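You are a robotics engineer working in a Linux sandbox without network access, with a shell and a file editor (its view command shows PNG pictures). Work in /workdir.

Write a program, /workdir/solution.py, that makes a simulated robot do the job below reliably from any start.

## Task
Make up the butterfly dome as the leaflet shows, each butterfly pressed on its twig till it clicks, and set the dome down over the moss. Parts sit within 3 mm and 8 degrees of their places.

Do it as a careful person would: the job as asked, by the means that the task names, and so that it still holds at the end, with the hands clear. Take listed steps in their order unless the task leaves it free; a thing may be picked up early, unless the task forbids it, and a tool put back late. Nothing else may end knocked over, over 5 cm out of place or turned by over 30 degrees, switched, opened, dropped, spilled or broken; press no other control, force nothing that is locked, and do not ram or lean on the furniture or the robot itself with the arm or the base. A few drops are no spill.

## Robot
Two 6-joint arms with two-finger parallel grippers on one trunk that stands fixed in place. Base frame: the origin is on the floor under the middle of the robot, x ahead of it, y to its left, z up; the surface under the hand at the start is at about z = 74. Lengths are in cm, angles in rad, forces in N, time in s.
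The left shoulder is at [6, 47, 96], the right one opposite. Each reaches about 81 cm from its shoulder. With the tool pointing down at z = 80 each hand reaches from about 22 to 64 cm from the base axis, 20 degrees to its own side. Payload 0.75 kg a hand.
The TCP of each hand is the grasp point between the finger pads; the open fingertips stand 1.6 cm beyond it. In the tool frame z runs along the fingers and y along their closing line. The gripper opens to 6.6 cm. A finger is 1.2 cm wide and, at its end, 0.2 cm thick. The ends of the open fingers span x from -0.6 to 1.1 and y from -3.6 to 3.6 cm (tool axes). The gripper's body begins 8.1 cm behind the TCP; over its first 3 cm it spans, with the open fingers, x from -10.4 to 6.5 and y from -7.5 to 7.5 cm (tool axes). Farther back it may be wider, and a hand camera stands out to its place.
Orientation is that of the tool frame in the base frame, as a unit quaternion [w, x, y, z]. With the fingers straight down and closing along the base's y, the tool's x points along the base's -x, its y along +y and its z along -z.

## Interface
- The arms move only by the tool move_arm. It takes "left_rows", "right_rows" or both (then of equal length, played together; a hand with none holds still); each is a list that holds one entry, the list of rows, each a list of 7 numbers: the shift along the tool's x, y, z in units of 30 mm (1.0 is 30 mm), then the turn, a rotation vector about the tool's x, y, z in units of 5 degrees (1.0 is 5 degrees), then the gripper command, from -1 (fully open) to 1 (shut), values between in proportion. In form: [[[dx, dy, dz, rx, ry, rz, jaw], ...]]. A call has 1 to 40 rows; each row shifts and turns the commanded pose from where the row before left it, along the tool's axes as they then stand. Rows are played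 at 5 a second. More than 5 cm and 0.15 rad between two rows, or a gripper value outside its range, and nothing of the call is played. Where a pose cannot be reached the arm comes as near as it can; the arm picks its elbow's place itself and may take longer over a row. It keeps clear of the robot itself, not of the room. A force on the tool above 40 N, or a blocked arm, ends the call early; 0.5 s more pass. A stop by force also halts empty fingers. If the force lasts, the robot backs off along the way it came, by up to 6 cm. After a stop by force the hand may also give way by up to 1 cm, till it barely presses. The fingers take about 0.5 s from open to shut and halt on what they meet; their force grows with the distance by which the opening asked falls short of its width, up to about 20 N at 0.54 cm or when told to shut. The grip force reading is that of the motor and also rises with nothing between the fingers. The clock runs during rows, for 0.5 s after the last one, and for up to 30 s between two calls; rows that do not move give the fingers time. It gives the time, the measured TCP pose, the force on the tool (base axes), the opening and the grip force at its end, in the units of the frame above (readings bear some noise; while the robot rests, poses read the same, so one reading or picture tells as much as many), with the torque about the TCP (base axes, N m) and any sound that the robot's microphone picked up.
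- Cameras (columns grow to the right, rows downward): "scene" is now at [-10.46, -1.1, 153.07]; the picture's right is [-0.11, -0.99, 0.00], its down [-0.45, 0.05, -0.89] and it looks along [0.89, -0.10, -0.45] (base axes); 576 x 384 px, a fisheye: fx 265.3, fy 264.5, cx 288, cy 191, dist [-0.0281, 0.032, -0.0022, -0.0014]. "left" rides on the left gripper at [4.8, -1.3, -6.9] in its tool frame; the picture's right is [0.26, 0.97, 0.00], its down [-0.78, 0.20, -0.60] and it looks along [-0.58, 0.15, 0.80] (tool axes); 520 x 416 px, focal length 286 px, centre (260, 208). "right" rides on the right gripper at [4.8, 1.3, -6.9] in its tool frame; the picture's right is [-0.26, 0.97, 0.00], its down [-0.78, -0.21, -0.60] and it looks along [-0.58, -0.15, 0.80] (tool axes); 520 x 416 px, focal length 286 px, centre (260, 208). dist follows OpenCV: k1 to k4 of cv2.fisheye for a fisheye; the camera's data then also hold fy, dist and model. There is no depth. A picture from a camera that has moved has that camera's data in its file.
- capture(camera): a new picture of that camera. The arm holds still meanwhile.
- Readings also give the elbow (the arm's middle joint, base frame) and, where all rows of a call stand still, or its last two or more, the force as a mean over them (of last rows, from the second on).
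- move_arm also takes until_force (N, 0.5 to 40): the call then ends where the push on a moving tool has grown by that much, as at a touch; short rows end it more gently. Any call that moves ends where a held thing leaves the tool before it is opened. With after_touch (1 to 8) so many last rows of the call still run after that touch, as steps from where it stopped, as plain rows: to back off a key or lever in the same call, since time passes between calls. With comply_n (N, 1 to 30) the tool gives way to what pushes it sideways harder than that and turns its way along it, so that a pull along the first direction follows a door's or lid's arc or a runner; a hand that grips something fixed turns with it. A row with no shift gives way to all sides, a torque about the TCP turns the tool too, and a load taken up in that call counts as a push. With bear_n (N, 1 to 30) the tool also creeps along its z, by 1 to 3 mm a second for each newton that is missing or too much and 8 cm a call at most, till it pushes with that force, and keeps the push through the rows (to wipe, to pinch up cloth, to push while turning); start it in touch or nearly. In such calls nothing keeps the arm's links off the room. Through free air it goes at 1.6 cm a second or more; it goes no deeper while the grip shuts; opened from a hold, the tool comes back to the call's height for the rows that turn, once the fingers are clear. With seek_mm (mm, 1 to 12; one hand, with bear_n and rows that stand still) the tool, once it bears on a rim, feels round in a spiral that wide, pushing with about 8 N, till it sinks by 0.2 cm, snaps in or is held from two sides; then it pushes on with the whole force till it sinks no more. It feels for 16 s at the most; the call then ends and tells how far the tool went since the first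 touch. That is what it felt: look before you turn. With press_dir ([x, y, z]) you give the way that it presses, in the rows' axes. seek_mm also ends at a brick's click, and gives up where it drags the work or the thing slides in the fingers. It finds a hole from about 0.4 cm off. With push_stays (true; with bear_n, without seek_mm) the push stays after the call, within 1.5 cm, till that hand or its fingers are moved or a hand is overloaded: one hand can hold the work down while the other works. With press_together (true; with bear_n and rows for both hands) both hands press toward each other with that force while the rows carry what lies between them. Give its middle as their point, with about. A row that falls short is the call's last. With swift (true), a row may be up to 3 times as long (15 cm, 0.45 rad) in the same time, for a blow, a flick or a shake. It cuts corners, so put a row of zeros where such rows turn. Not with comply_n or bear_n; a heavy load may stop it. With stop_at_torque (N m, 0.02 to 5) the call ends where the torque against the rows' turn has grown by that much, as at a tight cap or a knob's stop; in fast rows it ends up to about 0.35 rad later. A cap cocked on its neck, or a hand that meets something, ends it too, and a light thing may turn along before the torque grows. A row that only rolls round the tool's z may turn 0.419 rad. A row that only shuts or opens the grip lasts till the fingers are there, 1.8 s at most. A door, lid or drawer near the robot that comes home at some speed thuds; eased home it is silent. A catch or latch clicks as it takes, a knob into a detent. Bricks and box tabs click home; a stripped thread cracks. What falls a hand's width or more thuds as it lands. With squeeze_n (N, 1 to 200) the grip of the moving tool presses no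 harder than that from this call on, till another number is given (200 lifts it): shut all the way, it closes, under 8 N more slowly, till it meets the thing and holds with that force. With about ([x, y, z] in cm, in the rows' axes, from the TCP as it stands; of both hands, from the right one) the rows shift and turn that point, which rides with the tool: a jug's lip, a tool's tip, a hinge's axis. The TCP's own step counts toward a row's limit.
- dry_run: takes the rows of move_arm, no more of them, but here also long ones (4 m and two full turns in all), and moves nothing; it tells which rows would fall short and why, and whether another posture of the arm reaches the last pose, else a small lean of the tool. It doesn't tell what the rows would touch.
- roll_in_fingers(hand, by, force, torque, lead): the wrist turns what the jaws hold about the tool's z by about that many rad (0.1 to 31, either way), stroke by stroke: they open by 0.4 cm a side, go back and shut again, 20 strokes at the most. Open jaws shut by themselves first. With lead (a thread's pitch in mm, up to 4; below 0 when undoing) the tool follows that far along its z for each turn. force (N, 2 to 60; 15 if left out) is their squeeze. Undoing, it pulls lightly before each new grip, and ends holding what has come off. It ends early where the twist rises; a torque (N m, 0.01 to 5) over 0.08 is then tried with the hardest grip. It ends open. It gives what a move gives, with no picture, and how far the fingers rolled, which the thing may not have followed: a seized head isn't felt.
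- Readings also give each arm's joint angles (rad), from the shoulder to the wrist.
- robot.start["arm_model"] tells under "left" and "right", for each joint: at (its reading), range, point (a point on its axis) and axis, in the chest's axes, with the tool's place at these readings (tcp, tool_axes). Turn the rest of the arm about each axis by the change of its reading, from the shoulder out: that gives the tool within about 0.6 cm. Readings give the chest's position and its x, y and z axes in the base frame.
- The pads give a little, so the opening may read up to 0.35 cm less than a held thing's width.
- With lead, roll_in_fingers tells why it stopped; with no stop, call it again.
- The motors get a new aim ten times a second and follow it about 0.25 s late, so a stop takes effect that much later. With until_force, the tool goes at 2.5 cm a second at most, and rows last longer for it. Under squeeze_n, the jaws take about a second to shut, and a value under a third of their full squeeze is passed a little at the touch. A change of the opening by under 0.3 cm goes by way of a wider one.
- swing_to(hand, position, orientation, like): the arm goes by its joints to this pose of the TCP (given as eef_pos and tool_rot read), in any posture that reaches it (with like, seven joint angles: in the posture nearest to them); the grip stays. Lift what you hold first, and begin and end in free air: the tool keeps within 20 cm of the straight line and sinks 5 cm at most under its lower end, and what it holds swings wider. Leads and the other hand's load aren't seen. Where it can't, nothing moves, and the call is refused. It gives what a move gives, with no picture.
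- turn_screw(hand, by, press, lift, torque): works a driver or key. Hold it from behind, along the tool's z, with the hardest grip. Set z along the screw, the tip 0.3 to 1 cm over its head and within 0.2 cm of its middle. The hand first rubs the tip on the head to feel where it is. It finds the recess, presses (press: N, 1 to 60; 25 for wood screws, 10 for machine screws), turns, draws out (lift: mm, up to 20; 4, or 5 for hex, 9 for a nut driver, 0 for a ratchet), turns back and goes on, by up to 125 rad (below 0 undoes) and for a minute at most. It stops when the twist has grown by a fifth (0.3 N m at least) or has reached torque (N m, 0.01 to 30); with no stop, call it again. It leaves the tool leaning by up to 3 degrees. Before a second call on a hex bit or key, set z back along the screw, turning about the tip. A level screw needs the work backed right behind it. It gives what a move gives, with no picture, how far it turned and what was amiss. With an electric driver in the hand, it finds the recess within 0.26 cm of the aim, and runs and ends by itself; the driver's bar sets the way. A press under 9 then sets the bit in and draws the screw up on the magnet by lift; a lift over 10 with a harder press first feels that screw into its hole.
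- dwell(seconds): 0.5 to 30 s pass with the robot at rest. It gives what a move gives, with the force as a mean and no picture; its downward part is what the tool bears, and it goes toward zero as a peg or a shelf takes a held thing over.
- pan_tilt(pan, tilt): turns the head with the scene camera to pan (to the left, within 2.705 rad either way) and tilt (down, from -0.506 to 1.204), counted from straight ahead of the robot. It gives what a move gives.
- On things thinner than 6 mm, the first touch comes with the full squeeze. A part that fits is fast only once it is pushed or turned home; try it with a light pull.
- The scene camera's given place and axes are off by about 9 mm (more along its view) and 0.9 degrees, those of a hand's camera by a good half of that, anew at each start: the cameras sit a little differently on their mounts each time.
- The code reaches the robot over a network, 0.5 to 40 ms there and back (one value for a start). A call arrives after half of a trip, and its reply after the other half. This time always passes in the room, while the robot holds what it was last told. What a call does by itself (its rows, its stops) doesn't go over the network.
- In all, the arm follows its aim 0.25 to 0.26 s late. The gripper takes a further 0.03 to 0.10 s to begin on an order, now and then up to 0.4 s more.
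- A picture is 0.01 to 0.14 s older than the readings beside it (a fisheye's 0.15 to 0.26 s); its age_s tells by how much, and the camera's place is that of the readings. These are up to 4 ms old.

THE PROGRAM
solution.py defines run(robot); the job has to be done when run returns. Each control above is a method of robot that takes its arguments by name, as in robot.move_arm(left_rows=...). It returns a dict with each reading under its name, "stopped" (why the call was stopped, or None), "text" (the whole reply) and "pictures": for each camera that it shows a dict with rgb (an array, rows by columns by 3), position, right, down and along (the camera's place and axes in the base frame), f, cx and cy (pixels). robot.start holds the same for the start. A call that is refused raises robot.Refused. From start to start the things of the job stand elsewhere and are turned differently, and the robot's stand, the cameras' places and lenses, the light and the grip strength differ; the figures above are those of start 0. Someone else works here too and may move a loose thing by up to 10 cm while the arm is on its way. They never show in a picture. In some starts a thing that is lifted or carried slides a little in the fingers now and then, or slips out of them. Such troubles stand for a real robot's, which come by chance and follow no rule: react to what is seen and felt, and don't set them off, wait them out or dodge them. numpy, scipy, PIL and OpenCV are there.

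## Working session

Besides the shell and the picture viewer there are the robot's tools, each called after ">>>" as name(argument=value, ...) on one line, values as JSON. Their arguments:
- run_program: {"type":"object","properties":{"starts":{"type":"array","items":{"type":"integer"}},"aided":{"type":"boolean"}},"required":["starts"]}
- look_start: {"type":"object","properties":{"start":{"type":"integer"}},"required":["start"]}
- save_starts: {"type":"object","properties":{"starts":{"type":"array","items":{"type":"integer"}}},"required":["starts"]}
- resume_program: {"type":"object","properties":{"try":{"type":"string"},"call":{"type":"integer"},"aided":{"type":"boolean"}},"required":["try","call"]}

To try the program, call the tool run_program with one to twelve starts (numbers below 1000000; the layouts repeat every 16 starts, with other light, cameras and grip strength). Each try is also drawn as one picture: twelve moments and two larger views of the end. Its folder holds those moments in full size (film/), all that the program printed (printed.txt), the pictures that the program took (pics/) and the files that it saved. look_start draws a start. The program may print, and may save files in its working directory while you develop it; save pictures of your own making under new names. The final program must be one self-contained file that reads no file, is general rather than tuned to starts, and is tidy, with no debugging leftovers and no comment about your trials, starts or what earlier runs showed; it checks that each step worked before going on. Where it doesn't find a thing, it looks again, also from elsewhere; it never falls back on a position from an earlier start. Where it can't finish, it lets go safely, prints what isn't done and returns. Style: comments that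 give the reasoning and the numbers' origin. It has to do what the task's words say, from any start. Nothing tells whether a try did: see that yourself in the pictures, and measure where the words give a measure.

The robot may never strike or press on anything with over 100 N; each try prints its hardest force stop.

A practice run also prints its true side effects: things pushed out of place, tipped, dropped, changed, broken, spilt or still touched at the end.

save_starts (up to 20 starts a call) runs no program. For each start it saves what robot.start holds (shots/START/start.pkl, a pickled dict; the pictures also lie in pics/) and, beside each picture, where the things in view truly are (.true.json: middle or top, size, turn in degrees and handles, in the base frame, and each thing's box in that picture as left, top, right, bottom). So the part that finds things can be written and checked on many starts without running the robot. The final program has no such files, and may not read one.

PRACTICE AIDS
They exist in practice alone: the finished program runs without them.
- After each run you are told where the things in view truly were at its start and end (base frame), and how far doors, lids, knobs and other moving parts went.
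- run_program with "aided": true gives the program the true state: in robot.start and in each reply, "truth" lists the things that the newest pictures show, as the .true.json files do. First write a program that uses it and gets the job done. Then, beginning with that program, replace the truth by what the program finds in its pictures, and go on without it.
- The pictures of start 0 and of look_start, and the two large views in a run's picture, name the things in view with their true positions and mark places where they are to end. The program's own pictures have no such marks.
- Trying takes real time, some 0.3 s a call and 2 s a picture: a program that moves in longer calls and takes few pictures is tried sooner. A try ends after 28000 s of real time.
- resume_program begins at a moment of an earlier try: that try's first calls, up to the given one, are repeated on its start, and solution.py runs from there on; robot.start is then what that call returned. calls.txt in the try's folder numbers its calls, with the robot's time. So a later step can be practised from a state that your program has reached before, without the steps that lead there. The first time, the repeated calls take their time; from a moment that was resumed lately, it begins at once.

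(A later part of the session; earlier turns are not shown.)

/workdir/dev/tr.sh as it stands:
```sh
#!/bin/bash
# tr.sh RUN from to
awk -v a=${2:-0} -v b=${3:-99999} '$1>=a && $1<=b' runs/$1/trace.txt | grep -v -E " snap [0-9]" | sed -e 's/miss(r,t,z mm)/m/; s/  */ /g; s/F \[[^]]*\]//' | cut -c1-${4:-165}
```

>>> run_program(starts=[1603,2407,3211,4013,4815,5608,6412,7206,8009,8800,9605,10410])

```text
start 1603: the program ran to its end; ended at 2299 s after 1288 calls; force stops 0; side effects: none; picture: runs/025_start1603/film.png
truly, at the start (base frame, cm): toadstool middle [30.5, -13.4, 75.1], turned 113.0 degrees; toadstool middle [39.8, 27.6, 76.1], turned -59.0 degrees; crystal point middle [37.1, 2.3, 77.8], turned -92.0 degrees; long twig middle [39.0, 9.5, 79.9], turned -90.0 degrees; long twig middle [51.0, 9.5, 79.9], turned -90.0 degrees; short twig middle [57.0, 9.5, 78.2], turned -90.0 degrees; short twig middle [45.0, 9.5, 78.2], turned -90.0 degrees; clear dome middle [56.8, -26.5, 83.3], turned -90.0 degrees; blue butterfly middle [45.1, -21.5, 77.0], turned -90.0 degrees; orange butterfly middle [37.6, -30.0, 77.0], turned -90.0 degrees; yellow butterfly middle [37.6, -21.5, 77.0], turned -90.0 degrees; pink butterfly middle [45.1, -30.0, 77.0], turned -90.0 degrees; mossy base middle [49.5, -6.5, 76.3], turned -90.0 degrees; butterfly dome project board middle [48.5, -6.5, 75.3], turned -90.0 degrees
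truly, at the end (base frame, cm): toadstool middle [45.0, -6.4, 78.3], turned -57.0 degrees; long twig middle [37.2, -13.2, 76.1], turned -169.0 degrees; clear dome middle [56.9, -26.5, 83.3], turned -90.0 degrees; blue butterfly middle [52.4, -3.5, 85.8], turned -92.0 degrees; orange butterfly middle [38.2, -18.0, 76.5], turned -167.0 degrees; yellow butterfly middle [47.8, -3.0, 82.4], turned -92.0 degrees; pink butterfly middle [47.5, -9.8, 82.4], turned -92.0 degrees
Trouble: the orange butterfly won't go home.
Trouble: the orange butterfly can't be put there as it is held.
Trouble: the left arm was stopped: stopped in row 35 (left hand): the held thing left the tool; the commanded pose is now the measured one.
Trouble: the right arm was stopped: stopped in row 20 (right hand): the held thing left the tool; the commanded pose is now the measured one.
Trouble: the orange butterfly can't be put there as it is held.
Trouble: the left arm was stopped: stopped in row 7 (left hand): the held thing left the tool; the commanded pose is now the measured one.
Trouble: the right arm was stopped: stopped in row 7 (right hand): the held thing left the tool; the commanded pose is now the measured one.
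Trouble: the right arm was stopped: stopped in row 20 (right hand): the held thing left the tool; the commanded pose is now the measured one.
Trouble: the right arm was stopped: stopped in row 4 (right hand): the held thing left the tool; the commanded pose is now the measured one.
Trouble: the right arm was stopped: stopped in row 11 (right hand): the held thing left the tool; the commanded pose is now the measured one.
Pressed home, but not seen to sit exactly: long twig in the rear right hole.
Not done: orange butterfly on the rear right twig.
Not done: dome over the moss.

start 2407: the program ran to its end; ended at 1287 s after 709 calls; force stops 1, the hardest at 42 N; side effects: none; picture: runs/025_start2407/film.png
truly, at the start (base frame, cm): toadstool middle [28.1, 14.1, 77.2], turned -157.0 degrees; toadstool middle [60.3, 11.0, 76.1], turned -72.0 degrees; crystal point middle [25.6, 11.6, 74.8], turned 37.0 degrees; long twig middle [34.0, 14.5, 79.9], turned -90.0 degrees; long twig middle [46.0, 14.5, 79.9], turned -90.0 degrees; short twig middle [52.0, 14.5, 78.2], turned -90.0 degrees; short twig middle [40.0, 14.5, 78.2], turned -90.0 degrees; clear dome middle [51.8, -21.5, 83.3], turned -90.0 degrees; blue butterfly middle [40.1, -16.5, 77.0], turned -90.0 degrees; orange butterfly middle [32.6, -25.0, 77.0], turned -90.0 degrees; yellow butterfly middle [32.6, -16.5, 77.0], turned -90.0 degrees; pink butterfly middle [40.1, -25.0, 77.0], turned -90.0 degrees; mossy base middle [44.5, -1.5, 76.3], turned -90.0 degrees; butterfly dome project board middle [43.5, -1.5, 75.3], turned -90.0 degrees
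truly, at the end (base frame, cm): toadstool middle [44.4, -1.5, 78.3], turned -176.0 degrees; toadstool middle [39.9, -1.5, 78.3], turned -131.0 degrees; crystal point middle [49.5, -1.5, 78.9], turned -151.0 degrees; long twig middle [47.1, -4.6, 80.9], turned -107.0 degrees; long twig middle [47.0, 1.6, 80.9], turned -107.0 degrees; short twig middle [42.5, 1.9, 79.2], turned -110.0 degrees; short twig middle [42.5, -4.9, 79.2], turned 168.0 degrees; clear dome middle [44.5, -1.6, 84.9], turned -66.0 degrees; blue butterfly middle [47.1, 1.6, 85.8], turned -89.0 degrees; orange butterfly middle [47.1, -4.6, 85.8], turned -90.0 degrees; yellow butterfly middle [42.5, 1.9, 82.4], turned -90.0 degrees; pink butterfly middle [42.5, -4.9, 82.4], turned -89.0 degrees

start 3211: the program ran to its end; ended at 1233 s after 682 calls; force stops 0; side effects: none; picture: runs/025_start3211/film.png
truly, at the start (base frame, cm): toadstool middle [61.3, 4.8, 77.2], turned 159.0 degrees; toadstool middle [60.2, -4.3, 77.2], turned 73.0 degrees; crystal point middle [29.5, -11.3, 76.7], turned 49.0 degrees; long twig middle [39.0, 4.5, 79.9], turned -90.0 degrees; long twig middle [51.0, 4.5, 79.9], turned -90.0 degrees; short twig middle [57.0, 4.5, 78.2], turned -90.0 degrees; short twig middle [45.0, 4.5, 78.2], turned -90.0 degrees; clear dome middle [56.8, -31.5, 83.3], turned -90.0 degrees; blue butterfly middle [45.1, -26.5, 77.0], turned -90.0 degrees; orange butterfly middle [37.6, -35.0, 77.0], turned -90.0 degrees; yellow butterfly middle [37.6, -26.5, 77.0], turned -90.0 degrees; pink butterfly middle [45.1, -35.0, 77.0], turned -90.0 degrees; mossy base middle [49.5, -11.5, 76.3], turned -90.0 degrees; butterfly dome project board middle [48.5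, -11.5, 75.3], turned -90.0 degrees
truly, at the end (base frame, cm): toadstool middle [44.9, -11.6, 78.3], turned -164.0 degrees; toadstool middle [49.4, -11.6, 78.3], turned -12.0 degrees; crystal point middle [54.6, -11.5, 78.9], turned -91.0 degrees; long twig middle [52.1, -14.6, 80.9], turned -116.0 degrees; long twig middle [52.1, -8.5, 80.9], turned -176.0 degrees; short twig middle [47.5, -8.1, 79.2], turned -95.0 degrees; short twig middle [47.5, -14.9, 79.2], turned -100.0 degrees; clear dome middle [49.7, -11.6, 84.9], turned -65.0 degrees; blue butterfly middle [52.1, -8.5, 85.8], turned -90.0 degrees; orange butterfly middle [52.2, -14.6, 85.8], turned -89.0 degrees; yellow butterfly middle [47.5, -8.1, 82.4], turned -90.0 degrees; pink butterfly middle [47.6, -14.9, 82.4], turned -90.0 degrees

start 4013: the program ran to its end; ended at 1305 s after 710 calls; force stops 0; side effects: none; picture: runs/025_start4013/film.png
truly, at the start (base frame, cm): toadstool middle [44.2, 33.8, 75.3], turned 175.0 degrees; toadstool middle [57.5, -7.8, 77.2], turned -95.0 degrees; crystal point middle [55.4, 16.5, 77.8], turned -146.0 degrees; long twig middle [34.0, 14.5, 79.9], turned -90.0 degrees; long twig middle [46.0, 14.5, 79.9], turned -90.0 degrees; short twig middle [52.0, 14.5, 78.2], turned -90.0 degrees; short twig middle [40.0, 14.5, 78.2], turned -90.0 degrees; clear dome middle [54.4, -25.9, 83.3], turned -94.0 degrees; blue butterfly middle [40.1, -16.5, 77.0], turned -90.0 degrees; orange butterfly middle [32.6, -25.0, 77.0], turned -90.0 degrees; yellow butterfly middle [32.6, -16.5, 77.0], turned -90.0 degrees; pink butterfly middle [40.1, -25.0, 77.0], turned -90.0 degrees; mossy base middle [44.5, -1.5, 76.3], turned -90.0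 degrees; butterfly dome project board middle [43.5, -1.5, 75.3], turned -90.0 degrees; butterfly dome leaflet middle [74.2, 6.3, 87.3], turned -88.0 degrees; purple t-shirt middle [62.5, 49.4, 77.5], its own corners (two of the hem, then the upper outer ends) [[66.8, 49.4, 74.5], [62.5, 51.0, 74.5], [57.6, 57.4, 74.5], [63.6, 38.8, 74.7]], the middle of its top edge [57.5, 46.9, 74.5], 20% lying open
truly, at the end (base frame, cm): toadstool middle [39.9, -1.4, 78.3], turned 67.0 degrees; toadstool middle [44.4, -1.4, 78.3], turned -41.0 degrees; crystal point middle [49.6, -1.4, 78.9], turned -91.0 degrees; long twig middle [47.1, -4.5, 80.9], turned -117.0 degrees; long twig middle [47.1, 1.7, 80.9], turned -96.0 degrees; short twig middle [42.5, 2.0, 79.2], turned -101.0 degrees; short twig middle [42.4, -4.7, 79.2], turned 171.0 degrees; clear dome middle [44.7, -1.3, 84.9], turned -64.0 degrees; blue butterfly middle [47.2, 1.7, 85.8], turned -89.0 degrees; orange butterfly middle [47.1, -4.5, 85.8], turned -89.0 degrees; yellow butterfly middle [42.5, 2.0, 82.4], turned -90.0 degrees; pink butterfly middle [42.5, -4.7, 82.4], turned -89.0 degrees

start 4815: the program ran to its end; ended at 1419 s after 792 calls; force stops 0; side effects: none; picture: runs/025_start4815/film.png
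truly, at the start (base frame, cm): toadstool middle [44.6, 17.1, 77.2], turned 12.0 degrees; toadstool middle [44.6, -3.8, 77.2], turned -128.0 degrees; crystal point middle [61.9, 19.3, 77.8], turned 178.0 degrees; long twig middle [49.0, 14.5, 79.9], turned -90.0 degrees; long twig middle [61.0, 14.5, 79.9], turned -90.0 degrees; short twig middle [67.0, 14.5, 78.2], turned -90.0 degrees; short twig middle [55.0, 14.5, 78.2], turned -90.0 degrees; clear dome middle [66.8, -21.5, 83.3], turned -90.0 degrees; blue butterfly middle [55.1, -16.5, 77.0], turned -90.0 degrees; orange butterfly middle [47.6, -25.0, 77.0], turned -90.0 degrees; yellow butterfly middle [47.6, -16.5, 77.0], turned -90.0 degrees; pink butterfly middle [55.1, -25.0, 77.0], turned -90.0 degrees; mossy base middle [59.5, -1.5, 76.3], turned -90.0 degrees; butterfly dome project board middle [58.5, -1.5, 75.3], turned -90.0 degrees
truly, at the end (base frame, cm): toadstool middle [54.8, -1.6, 78.3], turned 33.0 degrees; toadstool middle [59.3, -1.5, 78.3], turned -65.0 degrees; crystal point middle [64.6, -1.4, 78.9], turned -159.0 degrees; long twig middle [62.1, -4.5, 80.9], turned -112.0 degrees; long twig middle [62.0, 1.6, 80.9], turned -145.0 degrees; short twig middle [57.4, 1.9, 79.2], turned -122.0 degrees; short twig middle [57.5, -4.9, 79.2], turned -166.0 degrees; clear dome middle [59.6, -1.5, 84.9], turned -87.0 degrees; blue butterfly middle [62.1, 1.6, 85.8], turned -89.0 degrees; orange butterfly middle [62.2, -4.5, 85.8], turned -89.0 degrees; yellow butterfly middle [57.5, 1.9, 82.4], turned -90.0 degrees; pink butterfly middle [57.6, -4.9, 82.4], turned -90.0 degrees

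start 5608: the program ran to its end; ended at 1259 s after 665 calls; force stops 0; side effects: none; picture: runs/025_start5608/film.png
truly, at the start (base frame, cm): toadstool middle [54.1, 18.5, 77.2], turned -19.0 degrees; toadstool middle [31.2, 19.3, 77.2], turned -179.0 degrees; crystal point middle [53.9, 2.9, 77.8], turned 147.0 degrees; long twig middle [29.0, 14.5, 79.9], turned -90.0 degrees; long twig middle [41.0, 14.5, 79.9], turned -90.0 degrees; short twig middle [35.0, 14.5, 78.2], turned -90.0 degrees; clear dome middle [46.8, -21.5, 83.3], turned -90.0 degrees; blue butterfly middle [35.1, -16.5, 77.0], turned -90.0 degrees; orange butterfly middle [27.6, -25.0, 77.0], turned -90.0 degrees; yellow butterfly middle [27.6, -16.5, 77.0], turned -90.0 degrees; pink butterfly middle [35.1, -25.0, 77.0], turned -90.0 degrees; mossy base middle [39.5, -1.5, 76.3], turned -90.0 degrees; butterfly dome project board middle [38.5, -1.5, 75.3], turned -90.0 degrees; butterfly dome leaflet middle [70.1, 8.7, 87.3], turned -86.0 degrees; purple t-shirt middle [57.5, 49.4, 77.5], its own corners (two of the hem, then the upper outer ends) [[61.8, 49.4, 74.5], [57.5, 51.0, 74.5], [52.6, 57.4, 74.5], [58.6, 38.8, 74.7]], the middle of its top edge [52.5, 46.9, 74.5], 20% lying open; shirt basket middle [57.0, 49.0, 76.5], turned -90.0 degrees
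truly, at the end (base frame, cm): toadstool middle [39.2, -1.5, 78.3], turned -9.0 degrees; toadstool middle [34.7, -1.4, 78.3], turned -165.0 degrees; crystal point middle [44.4, -1.4, 78.9], turned 152.0 degrees; long twig middle [41.9, -4.5, 80.9], turned -117.0 degrees; long twig middle [41.9, 1.7, 80.9], turned 42.0 degrees; short twig middle [37.3, 2.0, 79.2], turned -108.0 degrees; short twig middle [37.2, -4.8, 79.2], turned -107.0 degrees; clear dome middle [39.3, -1.6, 84.9], turned -61.0 degrees; blue butterfly middle [42.0, 1.7, 85.8], turned -90.0 degrees; orange butterfly middle [41.9, -4.5, 85.8], turned -90.0 degrees; yellow butterfly middle [37.4, 2.0, 82.4], turned -90.0 degrees; pink butterfly middle [37.3, -4.8, 82.4], turned -89.0 degrees; green t-shirt middle [56.5, -52.4, 77.5], its own corners (two of the hem, then the upper outer ends) [[52.2, -52.4, 74.5], [56.5, -54.0, 74.5], [61.4, -60.4, 74.5], [55.4, -41.8, 74.7]], the middle of its top edge [61.5, -49.9, 74.5], 20% lying open; purple t-shirt middle [57.5, 49.4, 77.5], its own corners (two of the hem, then the upper outer ends) [[61.8, 49.4, 74.5], [57.5, 51.0, 74.5], [52.6, 57.4, 74.5], [58.6, 38.8, 74.7]], the middle of its top edge [52.5, 46.9, 74.5], 20% lying open

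start 6412: the program ran to its end; ended at 1236 s after 663 calls; force stops 0; side effects: none; picture: runs/025_start6412/film.png
truly, at the start (base frame, cm): toadstool middle [36.5, 22.3, 77.2], turned -17.0 degrees; toadstool middle [63.8, -0.3, 77.2], turned -42.0 degrees; crystal point middle [45.9, 9.0, 77.8], turned -71.0 degrees; long twig middle [39.0, 14.5, 79.9], turned -90.0 degrees; long twig middle [51.0, 14.5, 79.9], turned -90.0 degrees; short twig middle [45.0, 14.5, 78.2], turned -90.0 degrees; clear dome middle [59.4, -26.4, 83.3], turned 95.0 degrees; blue butterfly middle [45.1, -16.5, 77.0], turned -90.0 degrees; orange butterfly middle [37.6, -25.0, 77.0], turned -90.0 degrees; yellow butterfly middle [37.6, -16.5, 77.0], turned -90.0 degrees; pink butterfly middle [45.1, -25.0, 77.0], turned -90.0 degrees; mossy base middle [49.5, -1.5, 76.3], turned -90.0 degrees; butterfly dome project board middle [48.5, -1.5, 75.3], turned -90.0 degrees
truly, at the end (base frame, cm): toadstool middle [44.8, -1.6, 78.3], turned -30.0 degrees; crystal point middle [54.5, -1.6, 78.9], turned -92.0 degrees; long twig middle [52.0, -4.8, 80.9], turned 148.0 degrees; long twig middle [52.1, 1.4, 80.9], turned -117.0 degrees; short twig middle [47.5, 1.8, 79.2], turned -111.0 degrees; short twig middle [47.5, -5.0, 79.2], turned 169.0 degrees; clear dome middle [49.6, -1.5, 84.9], turned 119.0 degrees; blue butterfly middle [52.1, 1.4, 85.8], turned -90.0 degrees; orange butterfly middle [52.1, -4.8, 85.8], turned -91.0 degrees; yellow butterfly middle [47.5, 1.8, 82.4], turned -90.0 degrees; pink butterfly middle [47.5, -5.0, 82.4], turned -91.0 degrees
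Trouble: the right arm was stopped: it fell short.

start 7206: the program ran to its end; ended at 1324 s after 732 calls; force stops 0; side effects: none; picture: runs/025_start7206/film.png
truly, at the start (base frame, cm): toadstool middle [30.0, 16.2, 77.2], turned -171.0 degrees; toadstool middle [55.7, 11.0, 77.2], turned 102.0 degrees; crystal point middle [55.3, 26.1, 77.8], turned 179.0 degrees; long twig middle [34.0, 19.5, 79.9], turned -90.0 degrees; long twig middle [46.0, 19.5, 79.9], turned -90.0 degrees; short twig middle [52.0, 19.5, 78.2], turned -90.0 degrees; short twig middle [40.0, 19.5, 78.2], turned -90.0 degrees; clear dome middle [51.8, -16.5, 83.3], turned -90.0 degrees; blue butterfly middle [40.1, -11.5, 77.0], turned -90.0 degrees; orange butterfly middle [32.6, -20.0, 77.0], turned -90.0 degrees; yellow butterfly middle [32.6, -11.5, 77.0], turned -90.0 degrees; pink butterfly middle [40.1, -20.0, 77.0], turned -90.0 degrees; mossy base middle [44.5, 3.5, 76.3], turned -90.0 degrees; butterfly dome project board middle [43.5, 3.5, 75.3], turned -90.0 degrees; purple t-shirt middle [62.5, 54.4, 77.5], its own corners (two of the hem, then the upper outer ends) [[66.8, 54.4, 74.5], [62.5, 56.0, 74.5], [57.6, 62.4, 74.5], [63.6, 43.8, 74.7]], the middle of its top edge [57.5, 51.9, 74.5], 20% lying open; shirt basket middle [62.0, 54.0, 76.5], turned -90.0 degrees
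truly, at the end (base frame, cm): toadstool middle [44.3, 3.5, 78.3], turned 76.0 degrees; toadstool middle [39.8, 3.5, 78.3], turned 96.0 degrees; crystal point middle [49.4, 3.6, 78.9], turned 150.0 degrees; long twig middle [47.0, 0.5, 80.9], turned 137.0 degrees; long twig middle [46.9, 6.6, 80.9], turned -104.0 degrees; short twig middle [42.4, 6.9, 79.2], turned -103.0 degrees; short twig middle [42.4, 0.2, 79.2], turned -79.0 degrees; clear dome middle [44.5, 3.6, 84.9], turned -73.0 degrees; blue butterfly middle [47.0, 6.6, 85.8], turned -90.0 degrees; orange butterfly middle [47.0, 0.5, 85.8], turned -91.0 degrees; yellow butterfly middle [42.4, 6.9, 82.4], turned -89.0 degrees; pink butterfly middle [42.4, 0.2, 82.4], turned -91.0 degrees
Trouble: the toadstool isn't where it was.
Trouble: the toadstool isn't where it was.

start 8009: the program ran to its end; ended at 1209 s after 651 calls; force stops 0; side effects: none; picture: runs/025_start8009/film.png
truly, at the start (base frame, cm): toadstool middle [30.5, 32.5, 77.2], turned -141.0 degrees; toadstool middle [26.8, 24.0, 76.1], turned 44.0 degrees; crystal point middle [51.7, 33.0, 77.8], turned -55.0 degrees; long twig middle [34.0, 19.5, 79.9], turned -90.0 degrees; long twig middle [46.0, 19.5, 79.9], turned -90.0 degrees; short twig middle [40.0, 19.5, 78.2], turned -90.0 degrees; clear dome middle [51.8, -16.5, 83.3], turned -90.0 degrees; blue butterfly middle [40.1, -11.5, 77.0], turned -90.0 degrees; orange butterfly middle [32.6, -20.0, 77.0], turned -90.0 degrees; yellow butterfly middle [32.6, -11.5, 77.0], turned -90.0 degrees; pink butterfly middle [40.1, -20.0, 77.0], turned -90.0 degrees; mossy base middle [44.5, 3.5, 76.3], turned -90.0 degrees; butterfly dome project board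 middle [43.5, 3.5, 75.3], turned -90.0 degrees; purple t-shirt middle [62.5, 54.4, 77.5], its own corners (two of the hem, then the upper outer ends) [[66.8, 54.4, 74.5], [62.5, 56.0, 74.5], [57.6, 62.4, 74.5], [63.6, 43.8, 74.7]], the middle of its top edge [57.5, 51.9, 74.5], 20% lying open; shirt basket middle [62.0, 54.0, 76.5], turned -90.0 degrees
truly, at the end (base frame, cm): toadstool middle [44.2, 3.5, 78.3], turned 87.0 degrees; toadstool middle [39.7, 3.5, 78.3], turned 163.0 degrees; crystal point middle [49.4, 3.5, 78.9], turned 149.0 degrees; long twig middle [46.9, 0.4, 80.9], turned -163.0 degrees; long twig middle [46.9, 6.7, 80.9], turned 34.0 degrees; short twig middle [42.3, 7.0, 79.2], turned -104.0 degrees; short twig middle [42.3, 0.1, 79.2], turned -95.0 degrees; clear dome middle [44.5, 3.5, 84.9], turned -64.0 degrees; blue butterfly middle [47.0, 6.7, 85.8], turned -90.0 degrees; orange butterfly middle [47.0, 0.4, 85.8], turned -90.0 degrees; yellow butterfly middle [42.4, 7.0, 82.4], turned -89.0 degrees; pink butterfly middle [42.4, 0.1, 82.4], turned -91.0 degrees

start 8800: the program ran to its end; ended at 1187 s after 673 calls; force stops 0; side effects: none; picture: runs/025_start8800/film.png
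truly, at the start (base frame, cm): toadstool middle [56.4, 34.1, 77.2], turned 52.0 degrees; toadstool middle [59.3, 23.8, 77.2], turned 60.0 degrees; crystal point middle [63.6, 15.9, 77.8], turned -105.0 degrees; long twig middle [39.0, 19.5, 79.9], turned -90.0 degrees; long twig middle [51.0, 19.5, 79.9], turned -90.0 degrees; short twig middle [57.0, 19.5, 78.2], turned -90.0 degrees; short twig middle [45.0, 19.5, 78.2], turned -90.0 degrees; clear dome middle [56.8, -16.5, 83.3], turned -90.0 degrees; blue butterfly middle [45.1, -11.5, 77.0], turned -90.0 degrees; orange butterfly middle [37.6, -20.0, 77.0], turned -90.0 degrees; yellow butterfly middle [37.6, -11.5, 77.0], turned -90.0 degrees; pink butterfly middle [45.1, -20.0, 77.0], turned -90.0 degrees; mossy base middle [49.5, 3.5, 76.3], turned -90.0 degrees; butterfly dome project board middle [48.5, 3.5, 75.3], turned -90.0 degrees
truly, at the end (base frame, cm): toadstool middle [49.4, 3.5, 78.3], turned 14.0 degrees; toadstool middle [44.9, 3.5, 78.3], turned 91.0 degrees; crystal point middle [54.5, 3.5, 78.9], turned -148.0 degrees; long twig middle [52.1, 0.4, 80.9], turned 133.0 degrees; long twig middle [52.1, 6.6, 80.9], turned -92.0 degrees; short twig middle [47.5, 6.9, 79.2], turned -106.0 degrees; short twig middle [47.5, 0.1, 79.2], turned 166.0 degrees; clear dome middle [49.5, 3.5, 84.9], turned -56.0 degrees; blue butterfly middle [52.1, 6.6, 85.8], turned -90.0 degrees; orange butterfly middle [52.1, 0.4, 85.8], turned -91.0 degrees; yellow butterfly middle [47.5, 6.9, 82.4], turned -90.0 degrees; pink butterfly middle [47.5, 0.1, 82.4], turned -91.0 degrees

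start 9605: the program ran to its end; ended at 1199 s after 685 calls; force stops 0; side effects: none; picture: runs/025_start9605/film.png
truly, at the start (base frame, cm): toadstool middle [43.4, 23.2, 77.2], turned -21.0 degrees; toadstool middle [51.8, 36.0, 77.2], turned -9.0 degrees; crystal point middle [61.7, 16.9, 77.8], turned -29.0 degrees; long twig middle [39.0, 19.5, 79.9], turned -90.0 degrees; long twig middle [51.0, 19.5, 79.9], turned -90.0 degrees; short twig middle [57.0, 19.5, 78.2], turned -90.0 degrees; short twig middle [45.0, 19.5, 78.2], turned -90.0 degrees; clear dome middle [56.8, -16.5, 83.3], turned -90.0 degrees; blue butterfly middle [45.1, -11.5, 77.0], turned -90.0 degrees; orange butterfly middle [37.6, -20.0, 77.0], turned -90.0 degrees; yellow butterfly middle [37.6, -11.5, 77.0], turned -90.0 degrees; pink butterfly middle [45.1, -20.0, 77.0], turned -90.0 degrees; mossy base middle [49.5, 3.5, 76.3], turned -90.0 degrees; butterfly dome project board middle [48.5, 3.5, 75.3], turned -90.0 degrees
truly, at the end (base frame, cm): toadstool middle [44.7, 3.6, 78.3], turned 12.0 degrees; toadstool middle [49.1, 3.6, 78.3], turned -168.0 degrees; crystal point middle [54.4, 3.6, 78.9], turned -31.0 degrees; long twig middle [51.8, 0.6, 80.9], turned 140.0 degrees; long twig middle [51.9, 6.7, 80.9], turned -98.0 degrees; short twig middle [47.3, 7.0, 79.2], turned -107.0 degrees; short twig middle [47.3, 0.3, 79.2], turned 169.0 degrees; clear dome middle [49.5, 3.8, 84.9], turned -82.0 degrees; blue butterfly middle [51.9, 6.7, 85.8], turned -89.0 degrees; orange butterfly middle [51.9, 0.6, 85.8], turned -89.0 degrees; yellow butterfly middle [47.3, 7.0, 82.4], turned -89.0 degrees; pink butterfly middle [47.3, 0.3, 82.4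], turned -91.0 degrees

start 10410: the program ran to its end; ended at 1197 s after 665 calls; force stops 0; side effects: none; picture: runs/025_start10410/film.png
truly, at the start (base frame, cm): toadstool middle [65.3, 21.1, 76.1], turned 63.0 degrees; toadstool middle [30.3, 1.9, 76.1], turned 48.0 degrees; crystal point middle [55.3, 10.8, 77.8], turned -51.0 degrees; long twig middle [39.0, 14.5, 79.9], turned -90.0 degrees; long twig middle [51.0, 14.5, 79.9], turned -90.0 degrees; short twig middle [57.0, 14.5, 78.2], turned -90.0 degrees; short twig middle [45.0, 14.5, 78.2], turned -90.0 degrees; clear dome middle [56.8, -21.5, 83.3], turned -90.0 degrees; blue butterfly middle [45.1, -16.5, 77.0], turned -90.0 degrees; orange butterfly middle [37.6, -25.0, 77.0], turned -90.0 degrees; yellow butterfly middle [37.6, -16.5, 77.0], turned -90.0 degrees; pink butterfly middle [45.1, -25.0, 77.0], turned -90.0 degrees; mossy base middle [49.5, -1.5, 76.3], turned -90.0 degrees; butterfly dome project board middle [48.5, -1.5, 75.3], turned -90.0 degrees; purple t-shirt middle [67.5, 49.4, 77.5], its own corners (two of the hem, then the upper outer ends) [[71.8, 49.4, 74.5], [67.5, 51.0, 74.5], [62.6, 57.4, 74.5], [68.6, 38.8, 74.7]], the middle of its top edge [62.5, 46.9, 74.5], 20% lying open; shirt basket middle [67.0, 49.0, 76.5], turned -90.0 degrees
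truly, at the end (base frame, cm): toadstool middle [44.8, -1.4, 78.3], turned 31.0 degrees; crystal point middle [54.5, -1.4, 78.9], turned -153.0 degrees; long twig middle [52.0, -4.5, 80.9], turned -109.0 degrees; long twig middle [51.9, 1.7, 80.9], turned -94.0 degrees; short twig middle [47.3, 2.0, 79.2], turned -104.0 degrees; short twig middle [47.4, -4.8, 79.2], turned 170.0 degrees; clear dome middle [49.5, -1.2, 84.9], turned -63.0 degrees; blue butterfly middle [51.9, 1.7, 85.8], turned -90.0 degrees; orange butterfly middle [52.0, -4.5, 85.8], turned -90.0 degrees; yellow butterfly middle [47.4, 2.0, 82.4], turned -89.0 degrees; pink butterfly middle [47.4, -4.8, 82.4], turned -89.0 degrees
```

```bash
cd /workdir && grep "PLAN\|FAILED\|FORGET\|SEARCH\|CHECK\|found\|TEXT" runs/025_start1603/trace.txt | cut -c1-170 | tail -n +14 | head -60
```

```text
183 PLAN crystal in the rear hole from [37.24  2.52 77.7 ] 0.89 right [37.21  2.48 78.98] tilt 30 head 53 crystal  0.4s
275 CHECK crystal in the rear hole True [ 0.01  0.02 -0.06] lean 0.1 yaw 1
281 PLAN toadstool in the middle hole from [39.98 27.97 77.13] 0.77 left [40.   27.86 77.48] tilt 35 head 99 toadstoo 0.5s
281 PLAN toadstool in the middle hole from [ 29.34 -13.72  75.15] 0.14 right [ 29.45 -13.64  75.78] tilt 5 head -156 stopover 7.8s
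371 CHECK toadstool in the middle hole True [-0.03  0.03 -0.03] lean 0.5 yaw -150
378 PLAN toadstool in the front hole from [ 29.34 -13.72  75.15] 0.39 right [ 29.76 -13.5   75.83] tilt 22 head 24 toadstoo 0.6s
457 CHECK toadstool in the front hole True [-0.06 -0.01 -0.  ] lean 0.4 yaw 29
473 PLAN long twig in the rear right hole from [51.13  9.7  79.6 ] 0.81 right [50.99  9.48 81.43] tilt 46 head 57 long twi 0.8s
473 PLAN long twig in the rear right hole from [39.14  9.7  79.55] 1.09 right [39.13  9.65 81.43] tilt 30 head 62 long twi 1.1s
548 CHECK long twig in the rear right hole True [0.02 0.02 0.06] lean 0.1 yaw -10
553 PLAN short twig in the front right hole from [57.17  9.71 77.72] 0.65 left [57.17  9.94 80.17] tilt 44 head -90 short tw 0.5s
553 PLAN short twig in the front right hole from [45.16  9.67 77.79] 0.79 right [45.11  9.57 80.27] tilt 35 head 59 short tw 0.7s
627 CHECK short twig in the front right hole True [0.02 0.03 0.04] lean 0.4 yaw 5
634 PLAN long twig in the rear left hole from [51.13  9.7  79.6 ] 1.06 left [51.1   9.72 81.48] tilt 30 head -43 long twi 0.7s
756 CHECK long twig in the rear left hole True [ 0.01 -0.04 -0.05] lean 0.1 yaw -8
762 PLAN short twig in the front left hole from [57.17  9.71 77.72] 0.89 left [57.14  9.73 80.21] tilt 30 head -40 short tw 0.6s
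828 CHECK short twig in the front left hole True [ 0.   -0.03 -0.04] lean 0.1 yaw -10
833 PLAN yellow butterfly on the front left twig from [ 37.7  -21.31  77.35] 0.91 right [ 37.98 -21.42  78.08] tilt 15 head 33 yellow b 0.3s
898   TEXT ['heard: snap']
906 CHECK yellow butterfly on the front left twig True [ 0.05 -0.02 -0.01] lean 0.6 yaw 0
912 PLAN pink butterfly on the front right twig from [ 45.2  -29.72  77.37] 0.79 right [ 45.42 -29.57  78.1 ] tilt 20 head -33 pink but 0.2s
986   TEXT ['heard: snap']
994 CHECK pink butterfly on the front right twig True [ 0.03  0.03 -0.05] lean 1.2 yaw -0
1002 PLAN blue butterfly on the rear left twig from [ 45.22 -21.24  77.39] 0.94 right [ 45.44 -21.39  78.12] tilt 20 head 33 blue but 0.2s
1080   TEXT ['heard: snap']
1087 CHECK blue butterfly on the rear left twig True [0.03 0.01 0.03] lean 0.6 yaw -1
1093 PLAN orange butterfly on the rear right twig from [ 37.7  -29.74  77.26] 0.87 right [ 38.03 -29.82  77.97] tilt 10 head 33 orange b 0.2s
1153   TEXT ['heard: snap']
1296 FAILED the orange butterfly won't go home
1481 FAILED the orange butterfly won't go home
1509   TEXT ['stopped in row 19 (right hand): the held thing left the tool; the commanded pose is now the measured one']
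1509 FAILED the right arm was stopped: stopped in row 19 (right hand): the held thing left the tool; the commanded pose is now the measured one
1527 FORGET orange butterfly
1558 SEARCH [213, 214, 215] missing [] 3s
1558    found orange butterfly [ 40.48 -12.06  76.42] lean 83.3 yaw -63
1558 PLAN orange butterfly on the rear right twig from [ 41.08 -13.25  76.59] 0.04 right [ 41.16 -13.41  78.1 ] tilt 38 head 117 stopover 1.4s
1587 FAILED the orange butterfly can't be put there as it is held
1592 FAILED the orange butterfly can't be put there as it is held
1597 FAILED the orange butterfly can't be put there as it is held
1602 FAILED the orange butterfly can't be put there as it is held
1645 FORGET orange butterfly
1678 SEARCH [220, 221, 222] missing [] 2s
1678    found orange butterfly [37.62 -0.39 76.46] lean 83.9 yaw -170
1678 PLAN orange butterfly on the rear right twig from [36.31 -0.62 76.62] 0.09 left [35.99 -0.68 78.09] tilt 49 head 10 stopover 2.4s
1718   TEXT ['stopped in row 35 (left hand): the held thing left the tool; the commanded pose is now the measured one']
1718 FAILED the left arm was stopped: stopped in row 35 (left hand): the held thing left the tool; the commanded pose is now the measured one
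1725 FORGET orange butterfly
1756 SEARCH [226, 227, 228] missing [] 2s
1756    found orange butterfly [ 37.78 -18.75  76.39] lean 83.4 yaw -79
1756 PLAN orange butterfly on the rear right twig from [ 38.   -20.06  76.56] 0.10 right [ 38.09 -20.79  77.62] tilt -39 head -81 stopover 1.6s
1795   TEXT ['stopped in row 20 (right hand): the held thing left the tool; the commanded pose is now the measured one']
1795 FAILED the right arm was stopped: stopped in row 20 (right hand): the held thing left the tool; the commanded pose is now the measured one
1802 FORGET orange butterfly
1831 SEARCH [232, 233, 234] missing [] 2s
1831    found orange butterfly [ 37.92 -14.23  76.1 ] lean 80.2 yaw -32
1831 PLAN orange butterfly on the rear right twig from [ 39.05 -14.92  76.34] 0.00 right [ 39.09 -14.92  77.86] tilt 30 head 148 stopover 1.3s
1859 FAILED the orange butterfly can't be put there as it is held
1864 FAILED the orange butterfly can't be put there as it is held
1869 FAILED the orange butterfly can't be put there as it is held
1874 FAILED the orange butterfly can't be put there as it is held
```

View /workdir/runs/025_start1603/film.png

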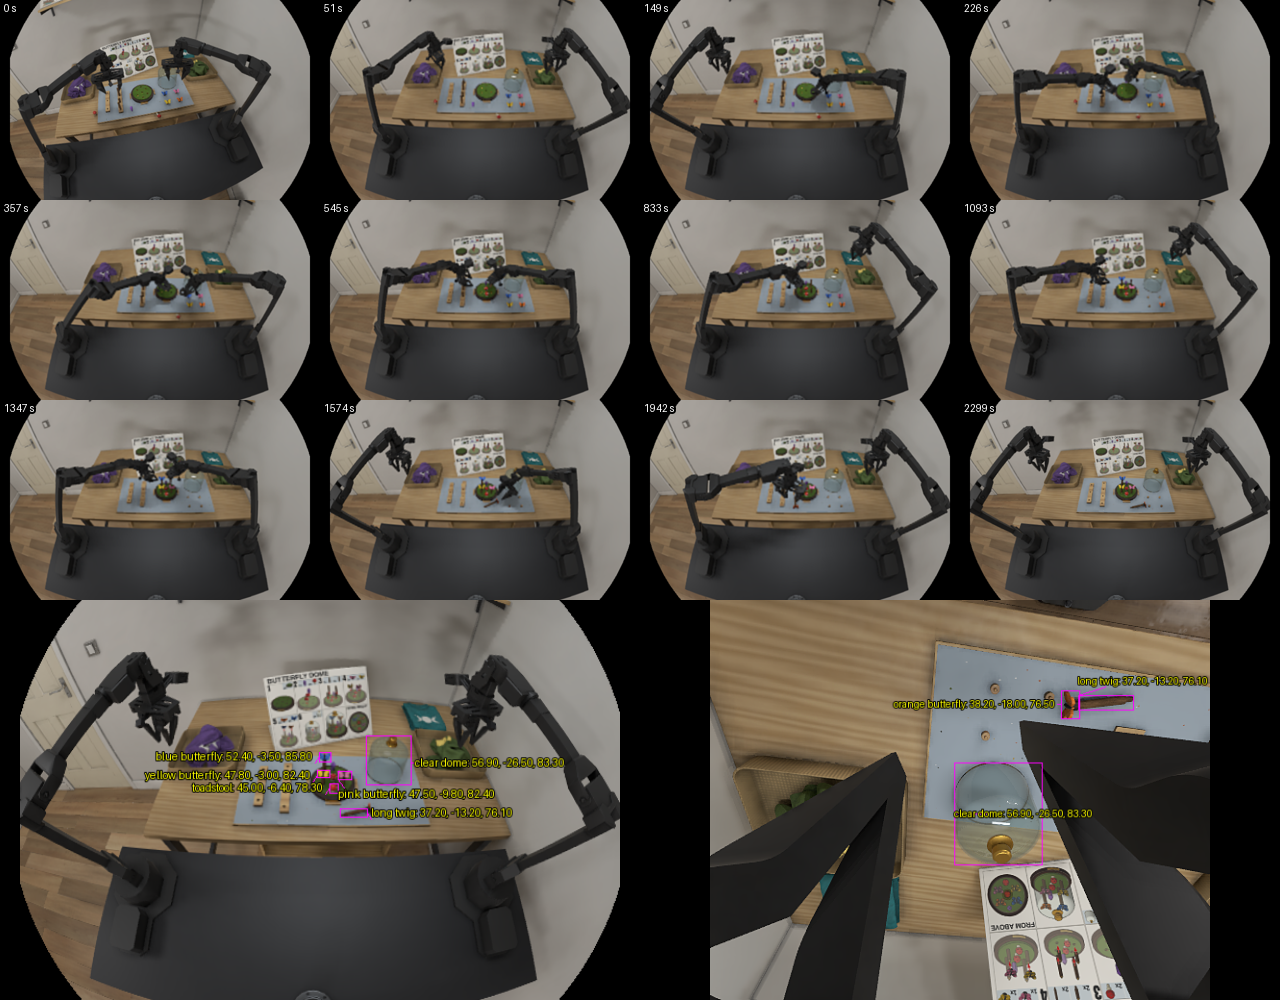

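```bash
cd /workdir && dev/tr.sh 025_start1603 1138 1185 170 | grep -v snap.[0-9] | head -70
```

```text
1142 travel left [49.71 1.39 92.16] tilt 47 head -80 miss [0.16 0.02 0.13] q [-0.65 0.68 1.23 -0.82 0.76 1.23] call 639
1142 fit 167 base [0.88 0.54] [102 46] [49.78 -6.1 77.49] lean 0.0 yaw 1 moved [-0.02 -0. 0. ] 
1142 fit 168 long twig [0.77 0.87] [124 104] [52.35 -9.15 76.33] lean 0.1 yaw -9 moved [ 0.02 0.01 -0.02] 
1142 fit 169 orange butterfly [0.81 0.86] [252 36] [52.38 -9.03 88.38] lean 0.9 yaw 1 moved [-0.06 0. 0.06] 
1142 WATCH offset [0.01 0.11 3.35] lean 0.9
1144 glide r to [52.36 -9.14 88.33] m [ 0.2 -0.8 -2.8]  w 3.82 call 643
1145 glide r to [52.36 -9.14 87.73] m [-2.1 -0.7 -4.5]  w 3.82 call 644
1146 glide r to [52.36 -9.14 87.13] m [0.7 1.7 0.7]  w 3.82 call 645
1148 glide r to [52.36 -9.14 86.53] m [-0.8 1.4 0.5]  w 3.82 call 646
1148 fit 170 base [0.94 0.57] [94 37] [49.78 -6.12 77.49] lean 0.0 yaw 1 moved [ 0. -0.03 0. ] 
1148 fit 171 long twig [0.81 0.93] [ 95 104] [52.35 -9.18 76.31] lean 0.1 yaw -9 moved [-0. -0. -0.02] 
1148 fit 172 orange butterfly [0.76 0.95] [254 39] [52.26 -9.08 86.59] lean 0.7 yaw -0 moved [ 0.02 -0.02 0.02] 
1148 WATCH offset [-0.09 0.08 1.58] lean 0.7
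1150 glide r to [52.31 -9.2 86.31] m [ 0. -0.2 -1.5]  w 3.82 call 649
1153 TEXT ['heard: snap']
1153 glide r to [52.31 -9.2 86.25] m [-2.2 0.9 -4.1]  w 3.82 call 651
1155 glide r to [52.31 -9.2 86.19] m [-0.5 0.8 -3.7]  w 3.82 call 653
1156 PRESS call 654
1157 nudge [ 0.01 -0.01 -0.25] foot [52.3 -9.15 85.65]  w 3.82 call 655
1158 nudge [ 0.01 -0.02 -0.25] foot [52.35 -9.1 85.64]  w 3.82 call 656
1159 nudge [-0.01 -0.03 -0.25] foot [52.37 -9.12 85.43]  w 3.82 call 657
1161 nudge [-0.02 -0.03 -0.25] foot [52.37 -9.13 85.33]  w 3.82 call 658
1162 nudge [-0.02 -0.03 -0.25] foot [52.35 -9.16 85.04]  w 3.82 call 659
1163 nudge [-0.01 -0.01 -0.25] foot [52.41 -9.12 85.03]  w 3.82 call 660
1164 nudge [-0.03 -0.03 -0.25] foot [52.52 -9.05 85.03]  w 3.82 call 661
1165 nudge [-0.07 -0.05 -0.25] foot [52.55 -9.04 85.03]  w 3.82 call 662
1166 nudge [-0.08 -0.06 -0.25] foot [52.56 -9.04 85.02]  w 3.82 call 663
1168 nudge [-0.09 -0.06 -0.25] foot [52.58 -9.03 85.02]  w 3.82 call 664
1169 nudge [-0.09 -0.06 -0.25] foot [52.55 -9.06 85.02]  w 3.81 call 665
1170 nudge [-0.08 -0.05 -0.25] foot [52.52 -9.07 85. ]  w 3.81 call 666
1171 nudge [-0.07 -0.05 -0.25] foot [52.47 -9.11 85. ]  w 3.81 call 667
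1172 nudge [-0.06 -0.03 -0.25] foot [52.49 -9.11 84.99]  w 3.81 call 668
1173 nudge [-0.06 -0.03 -0.25] foot [52.52 -9.09 84.99]  w 3.81 call 669
1174 nudge [-0.07 -0.04 -0.25] foot [52.58 -9.05 84.98]  w 3.81 call 670
1178 glide r to [52.56 -9.04 87.91] m [-0.9 -0.4 -1.3]  w 3.81 call 672
1178 fit 173 base [0.9 0.56] [62 41] [49.81 -6.14 77.49] lean 0.0 yaw 1 moved [ 0.02 -0.01 0. ] 
1178 fit 174 long twig [0.49 0.5 ] [140 117] [52.38 -9.21 76.33] lean 0.4 yaw -9 moved [ 0. -0.02 0.02] 
1178 fit 175 orange butterfly [0.85 0.89] [248 37] [52.5 -9.16 87.64] lean 1.9 yaw -0 moved [-0.08 -0.07 -0.12] 
1178 WATCH offset [0.05 0.03 2.61] lean 1.9
1180 glide r to [52.43 -9.2 87.73] m [-0.3 -0.8 0.9]  w 3.81 call 675
1181 glide r to [52.43 -9.2 87.13] m [1.5 1. 3.1]  w 3.81 call 676
1183 glide r to [52.43 -9.2 86.53] m [0.7 0. 2.4]  w 3.81 call 677
1183 fit 176 base [0.92 0.69] [73 49] [49.8 -6.11 77.49] lean 0.0 yaw 1 moved [-0.01 0.03 0. ] 
1183 fit 177 long twig [0.6 0.6] [146 109] [52.48 -9.1 76.35] lean 0.2 yaw -8 moved [0.07 0.04 0.02] 
1183 fit 178 orange butterfly [0.84 0.86] [248 35] [52.47 -9.13 86.75] lean 0.4 yaw 0 moved [-0.08 -0.01 -0.01] 
1183 WATCH offset [-0.04 -0.04 1.7 ] lean 0.4
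1185 glide r to [52.47 -9.12 86.35] m [-0.3 -0.8 -0.4]  w 3.81 call 680
```

```bash
cd /workdir && for r in runs/02[1245]_*; do awk -v r=$r '/^[0-9]+ (GRASP|LIFT|BRING|INSERT|POST_WATCHER|PRESS|RELEASE|SET_DOWN)/{st=$2} /PLAN/{w=$3} /heard/{ if(!(st=="PRESS" && $0~/snap/)) print r, $1, st, w, $4,$5}' $r/trace.txt; done | grep -v start1603; echo; grep -B12 -A8 "TEXT.*force" runs/025_start2407/trace.txt | cut -c1-260 | grep -v snap.[0-9]; grep -c . runs/025_start2407/calls.txt; grep -i "stop\|force" runs/025_start2407/calls.txt | cut -c1-300 | head
```

```text
runs/021_start13 499 RELEASE toadstool thud, thud']
runs/021_start14 251 GRASP toadstool thud'] 
runs/022_start22 1072 RELEASE orange thud'] 
runs/024_start66 1195 BRING dome thud', 'stopped
runs/024_start79 333 GRASP toadstool thud'] 
runs/025_start7206 263 GRASP toadstool thud'] 
runs/025_start7206 264 RELEASE toadstool thud'] 

403 BRING call 186
411   travel left [31.32 28.   79.85] tilt 4 head -116 miss [ 0.01 -0.14  0.11] q [-0.61  0.26  2.24 -0.12  0.65  1.52] call 187
411 SET_DOWN call 187
412     glide l to [29.92 25.59 77.91] miss(r,t,z mm) [-0.9 -0.6  0.6] F [-0.7, -0.4, 2.0] w 1.74 call 188
413     glide l to [29.92 25.59 77.11] miss(r,t,z mm) [-2.4  1.  -0.4] F [-1.4, 2.1, 3.1] w 1.74 call 189
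415     glide l to [29.92 25.59 76.51] miss(r,t,z mm) [-1.1  0.5  0. ] F [-1.7, 2.5, 3.8] w 1.74 call 190
416     glide l to [29.92 25.59 76.21] miss(r,t,z mm) [-0.3  0.6 -0.1] F [0.2, 0.2, 3.1] w 1.74 call 191
416 PRESS call 191
417     nudge [-0.   -0.02 -0.25] foot [29.94 25.64 75.94] F [-0.5, 0.0, 3.9] w 1.74 call 192
418     nudge [-0.01 -0.02 -0.25] foot [29.94 25.65 75.88] F [-2.2, 2.5, 9.6] w 1.74 call 193
419     nudge [-0.01 -0.02 -0.25] foot [29.98 25.62 75.85] F [-2.6, 1.9, 21.2] w 1.73 call 194
420     nudge [-0.02 -0.01 -0.25] foot [30.   25.61 75.84] F [-5.3, 5.2, 27.8] w 1.73 call 195
422   TEXT ['stopped in row 3 (left hand): the force on the tool passed its limit at 42 N (the readings are from after the stop); the commanded pose is now the measured one']
422 FAILED the left arm was stopped: stopped in row 3 (left hand): the force on the tool passed its limit at 42 N (the readings are from after the stop); the commanded pose is now the measured one
422 LIFT call 196
423     glide l to [30.   25.6  76.48] miss(r,t,z mm) [ 0.4 -0.2  0.8] F [1.6, -1.5, -6.2] w 1.73 call 197
424     glide l to [30.   25.6  77.38] miss(r,t,z mm) [1.7 0.1 0.1] F [-1.1, 0.8, -6.7] w 1.73 call 198
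426     glide l to [30.   25.6  78.88] miss(r,t,z mm) [2.9 0.4 1.6] F [1.1, -0.2, -8.2] w 1.73 call 199
426   fit 29 crystal [0.76] [104] [30.25 25.53 78.97] lean 88.2 yaw 94 moved [-0.07 -0.06 -0.07] 
426 BRING call 200
709
```

```bash
cd /workdir && for r in runs/025_* ; do echo "$r: $(awk '/PLAN/{p=0} /GRASP/{g=1} g&&/fit [0-9]+ /{g=0; p=($4=="crystal")} p&&/jaw 0 ->/{printf "w%s ", $5} p&&/fit [0-9]+ crystal/{for(i=1;i<=NF;i++) if($i=="yaw"){printf "%s ", $(i+1); break}} /CHECK crystal/{printf "| %s", $NF} /CHECK stopover/&&p{printf "|| "}' $r/trace.txt)"; done; grep -B6 -A12 "FAILED" runs/025_start6412/trace.txt | cut -c1-330 | grep -v snap.[0-9]; grep -B3 "FAILED" runs/025_start7206/trace.txt | cut -c1-200 | grep -v snap.[0-9];  grep "found toad" runs/025_start7206/trace.txt
```

```text
runs/025_start10410: 39 w1.61 w1.54 37 -68 -58 -59 -61 | -61
runs/025_start1603: -6 w1.5 w1.43 -3 2 2 -1 1 2 2 | 1
runs/025_start2407: 159 w1.8 w1.78 155 94 92 || 92 w1.79 w1.75 95 -59 -58 -60 -59 | -60
runs/025_start3211: 21 w1.5 w1.45 22 -120 -120 -120 -120 | -120
runs/025_start4013: 5 w1.49 w1.42 4 59 58 59 58 | 59
runs/025_start4815: 27 w1.52 w1.44 26 62 || 61 w1.75 w1.68 61 60 60 61 77 77 78 77 77 77 77 80 | 7973 w1.69 w1.63 74 74 71 72 71 72 74 73 60 59 | 58
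runs/025_start5608: 56 w1.46 w1.4 55 60 61 60 61 60 60 60 62 61 60 62 | 62
runs/025_start6412: 23 w1.52 w1.47 25 1 1 1 0 | 1
runs/025_start7206: 23 w1.52 w1.43 23 -0 -1 -1 -1 | -1
runs/025_start8009: 37 w1.52 w1.45 38 -121 -119 -120 -121 -121 -120 -121 -118 -122 -121 -119 | -120
runs/025_start8800: 43 w1.53 w1.46 44 -1 -1 1 1 -2 -2 -2 2 1 -2 -0 | 0
runs/025_start9605: 2 w1.51 w1.49 2 -1 -1 -1 -1 -1 -1 -1 -1 -1 0 -0 0 0 0 0 | -0
916   fit 108 dome [0.76] [55] [ 59.63 -26.36  74.86] lean 0.2 yaw 2 moved [-0.02  0.01  0.  ] 
916 PLAN blue butterfly on the rear left twig from [ 45.11 -16.58  77.39] 0.56 right [ 45.04 -16.92  78.09] tilt 46 head 33 blue but 0.2s
916 GRASP call 495
927   travel left [ 33.73  35.35 111.99] tilt -3 head -23 miss [-0.03 -0.2   0.15] q [-0.4  -0.15  1.55  0.    1.8   0.  ] call 497
934   TEXT ["right hand out of reach, approached as far as the arm can: row 32 (row 32: the arm can't take that pose from this posture; short by 1.6 cm and 0.087 rad)"]
934 FAILED the right arm was stopped: it fell short
934 RELEASE call 498
935 FAILED the right arm doesn't reach that far
935 LIFT call 499
936   TEXT ["right hand out of reach, approached as far as the arm can: row 1 (row 1: the arm can't take that pose from this posture; short by 0.7 cm and 0.017 rad)"]
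936 FAILED the right arm was stopped: it fell short
936 RELEASE call 500
936 FAILED the right arm doesn't reach that far
936 LIFT call 501
936 FAILED the right arm doesn't reach that far
936 FORGET blue butterfly
947   travel right [ 33.25 -35.35 111.75] tilt -3 head 23 miss [-0.25 -0.13  0.45] q [ 0.4  -0.15  1.55  0.    1.8   0.  ] call 504
951   travel right [ 46.79 -31.37 112.34] tilt 12 head 31 miss [-0.08  0.05 -0.1 ] q [ 0.34  0.16  1.17  0.04  1.61 -0.19] call 505
951   fit 109 dome [0.73] [55] [ 59.68 -26.33  74.86] lean 0.2 yaw 2 moved [0.05 0.02 0.  ] 
954   travel right [ 36.58 -22.69  99.37] tilt 5 head 48 miss [ 0.03 -0.05 -0.11] q [ 0.66  0.07  1.71  0.02  1.28 -0.18] call 507
959   travel right [ 44.31 -27.04  99.37] tilt 5 head 98 miss [-0.11  0.03  0.03] q [ 0.44  0.25  1.47  0.08  1.4  -1.28] call 509
965   travel right [ 34.65 -15.78  99.37] tilt 5 head 8 miss [ 0.01 -0.05 -0.18] q [ 0.85  0.19  1.55 -0.06  1.34  0.73] call 511
965 SEARCH [126, 127, 128] missing [] 3s
263   travel left [53.6  11.8  83.54] tilt 30 head -27 miss [-0.06  0.14 -0.03] q [-0.67  0.67  1.42  0.19  0.54 -0.34] call 108
263   fit 12 toadstool [0.] [122] [56.1  10.52 75.  ] lean 0.1 yaw 3 moved [0. 0. 0.] 
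263 FAILED the toadstool isn't where it was
--
402   travel left [55.25 24.29 82.59] tilt 8 head -12 miss [0.05 0.03 0.22] q [-0.39  0.7   1.31 -0.14  0.97 -0.12] call 173
402   fit 25 toadstool [0.11] [163] [52.54 24.2  75.49] lean 74.3 yaw -12 moved [-0.19  0.45 -0.  ] 
402 FAILED the toadstool isn't where it was
108    found toadstool [56.11 10.53 75.  ] lean 0.1 yaw 3
108    found toadstool [30.38 16.07 75.07] lean 0.0 yaw 2
296    found toadstool [52.73 23.76 75.49] lean 74.3 yaw -8
433    found toadstool [50.03 24.19 74.82] lean 72.4 yaw -10
```

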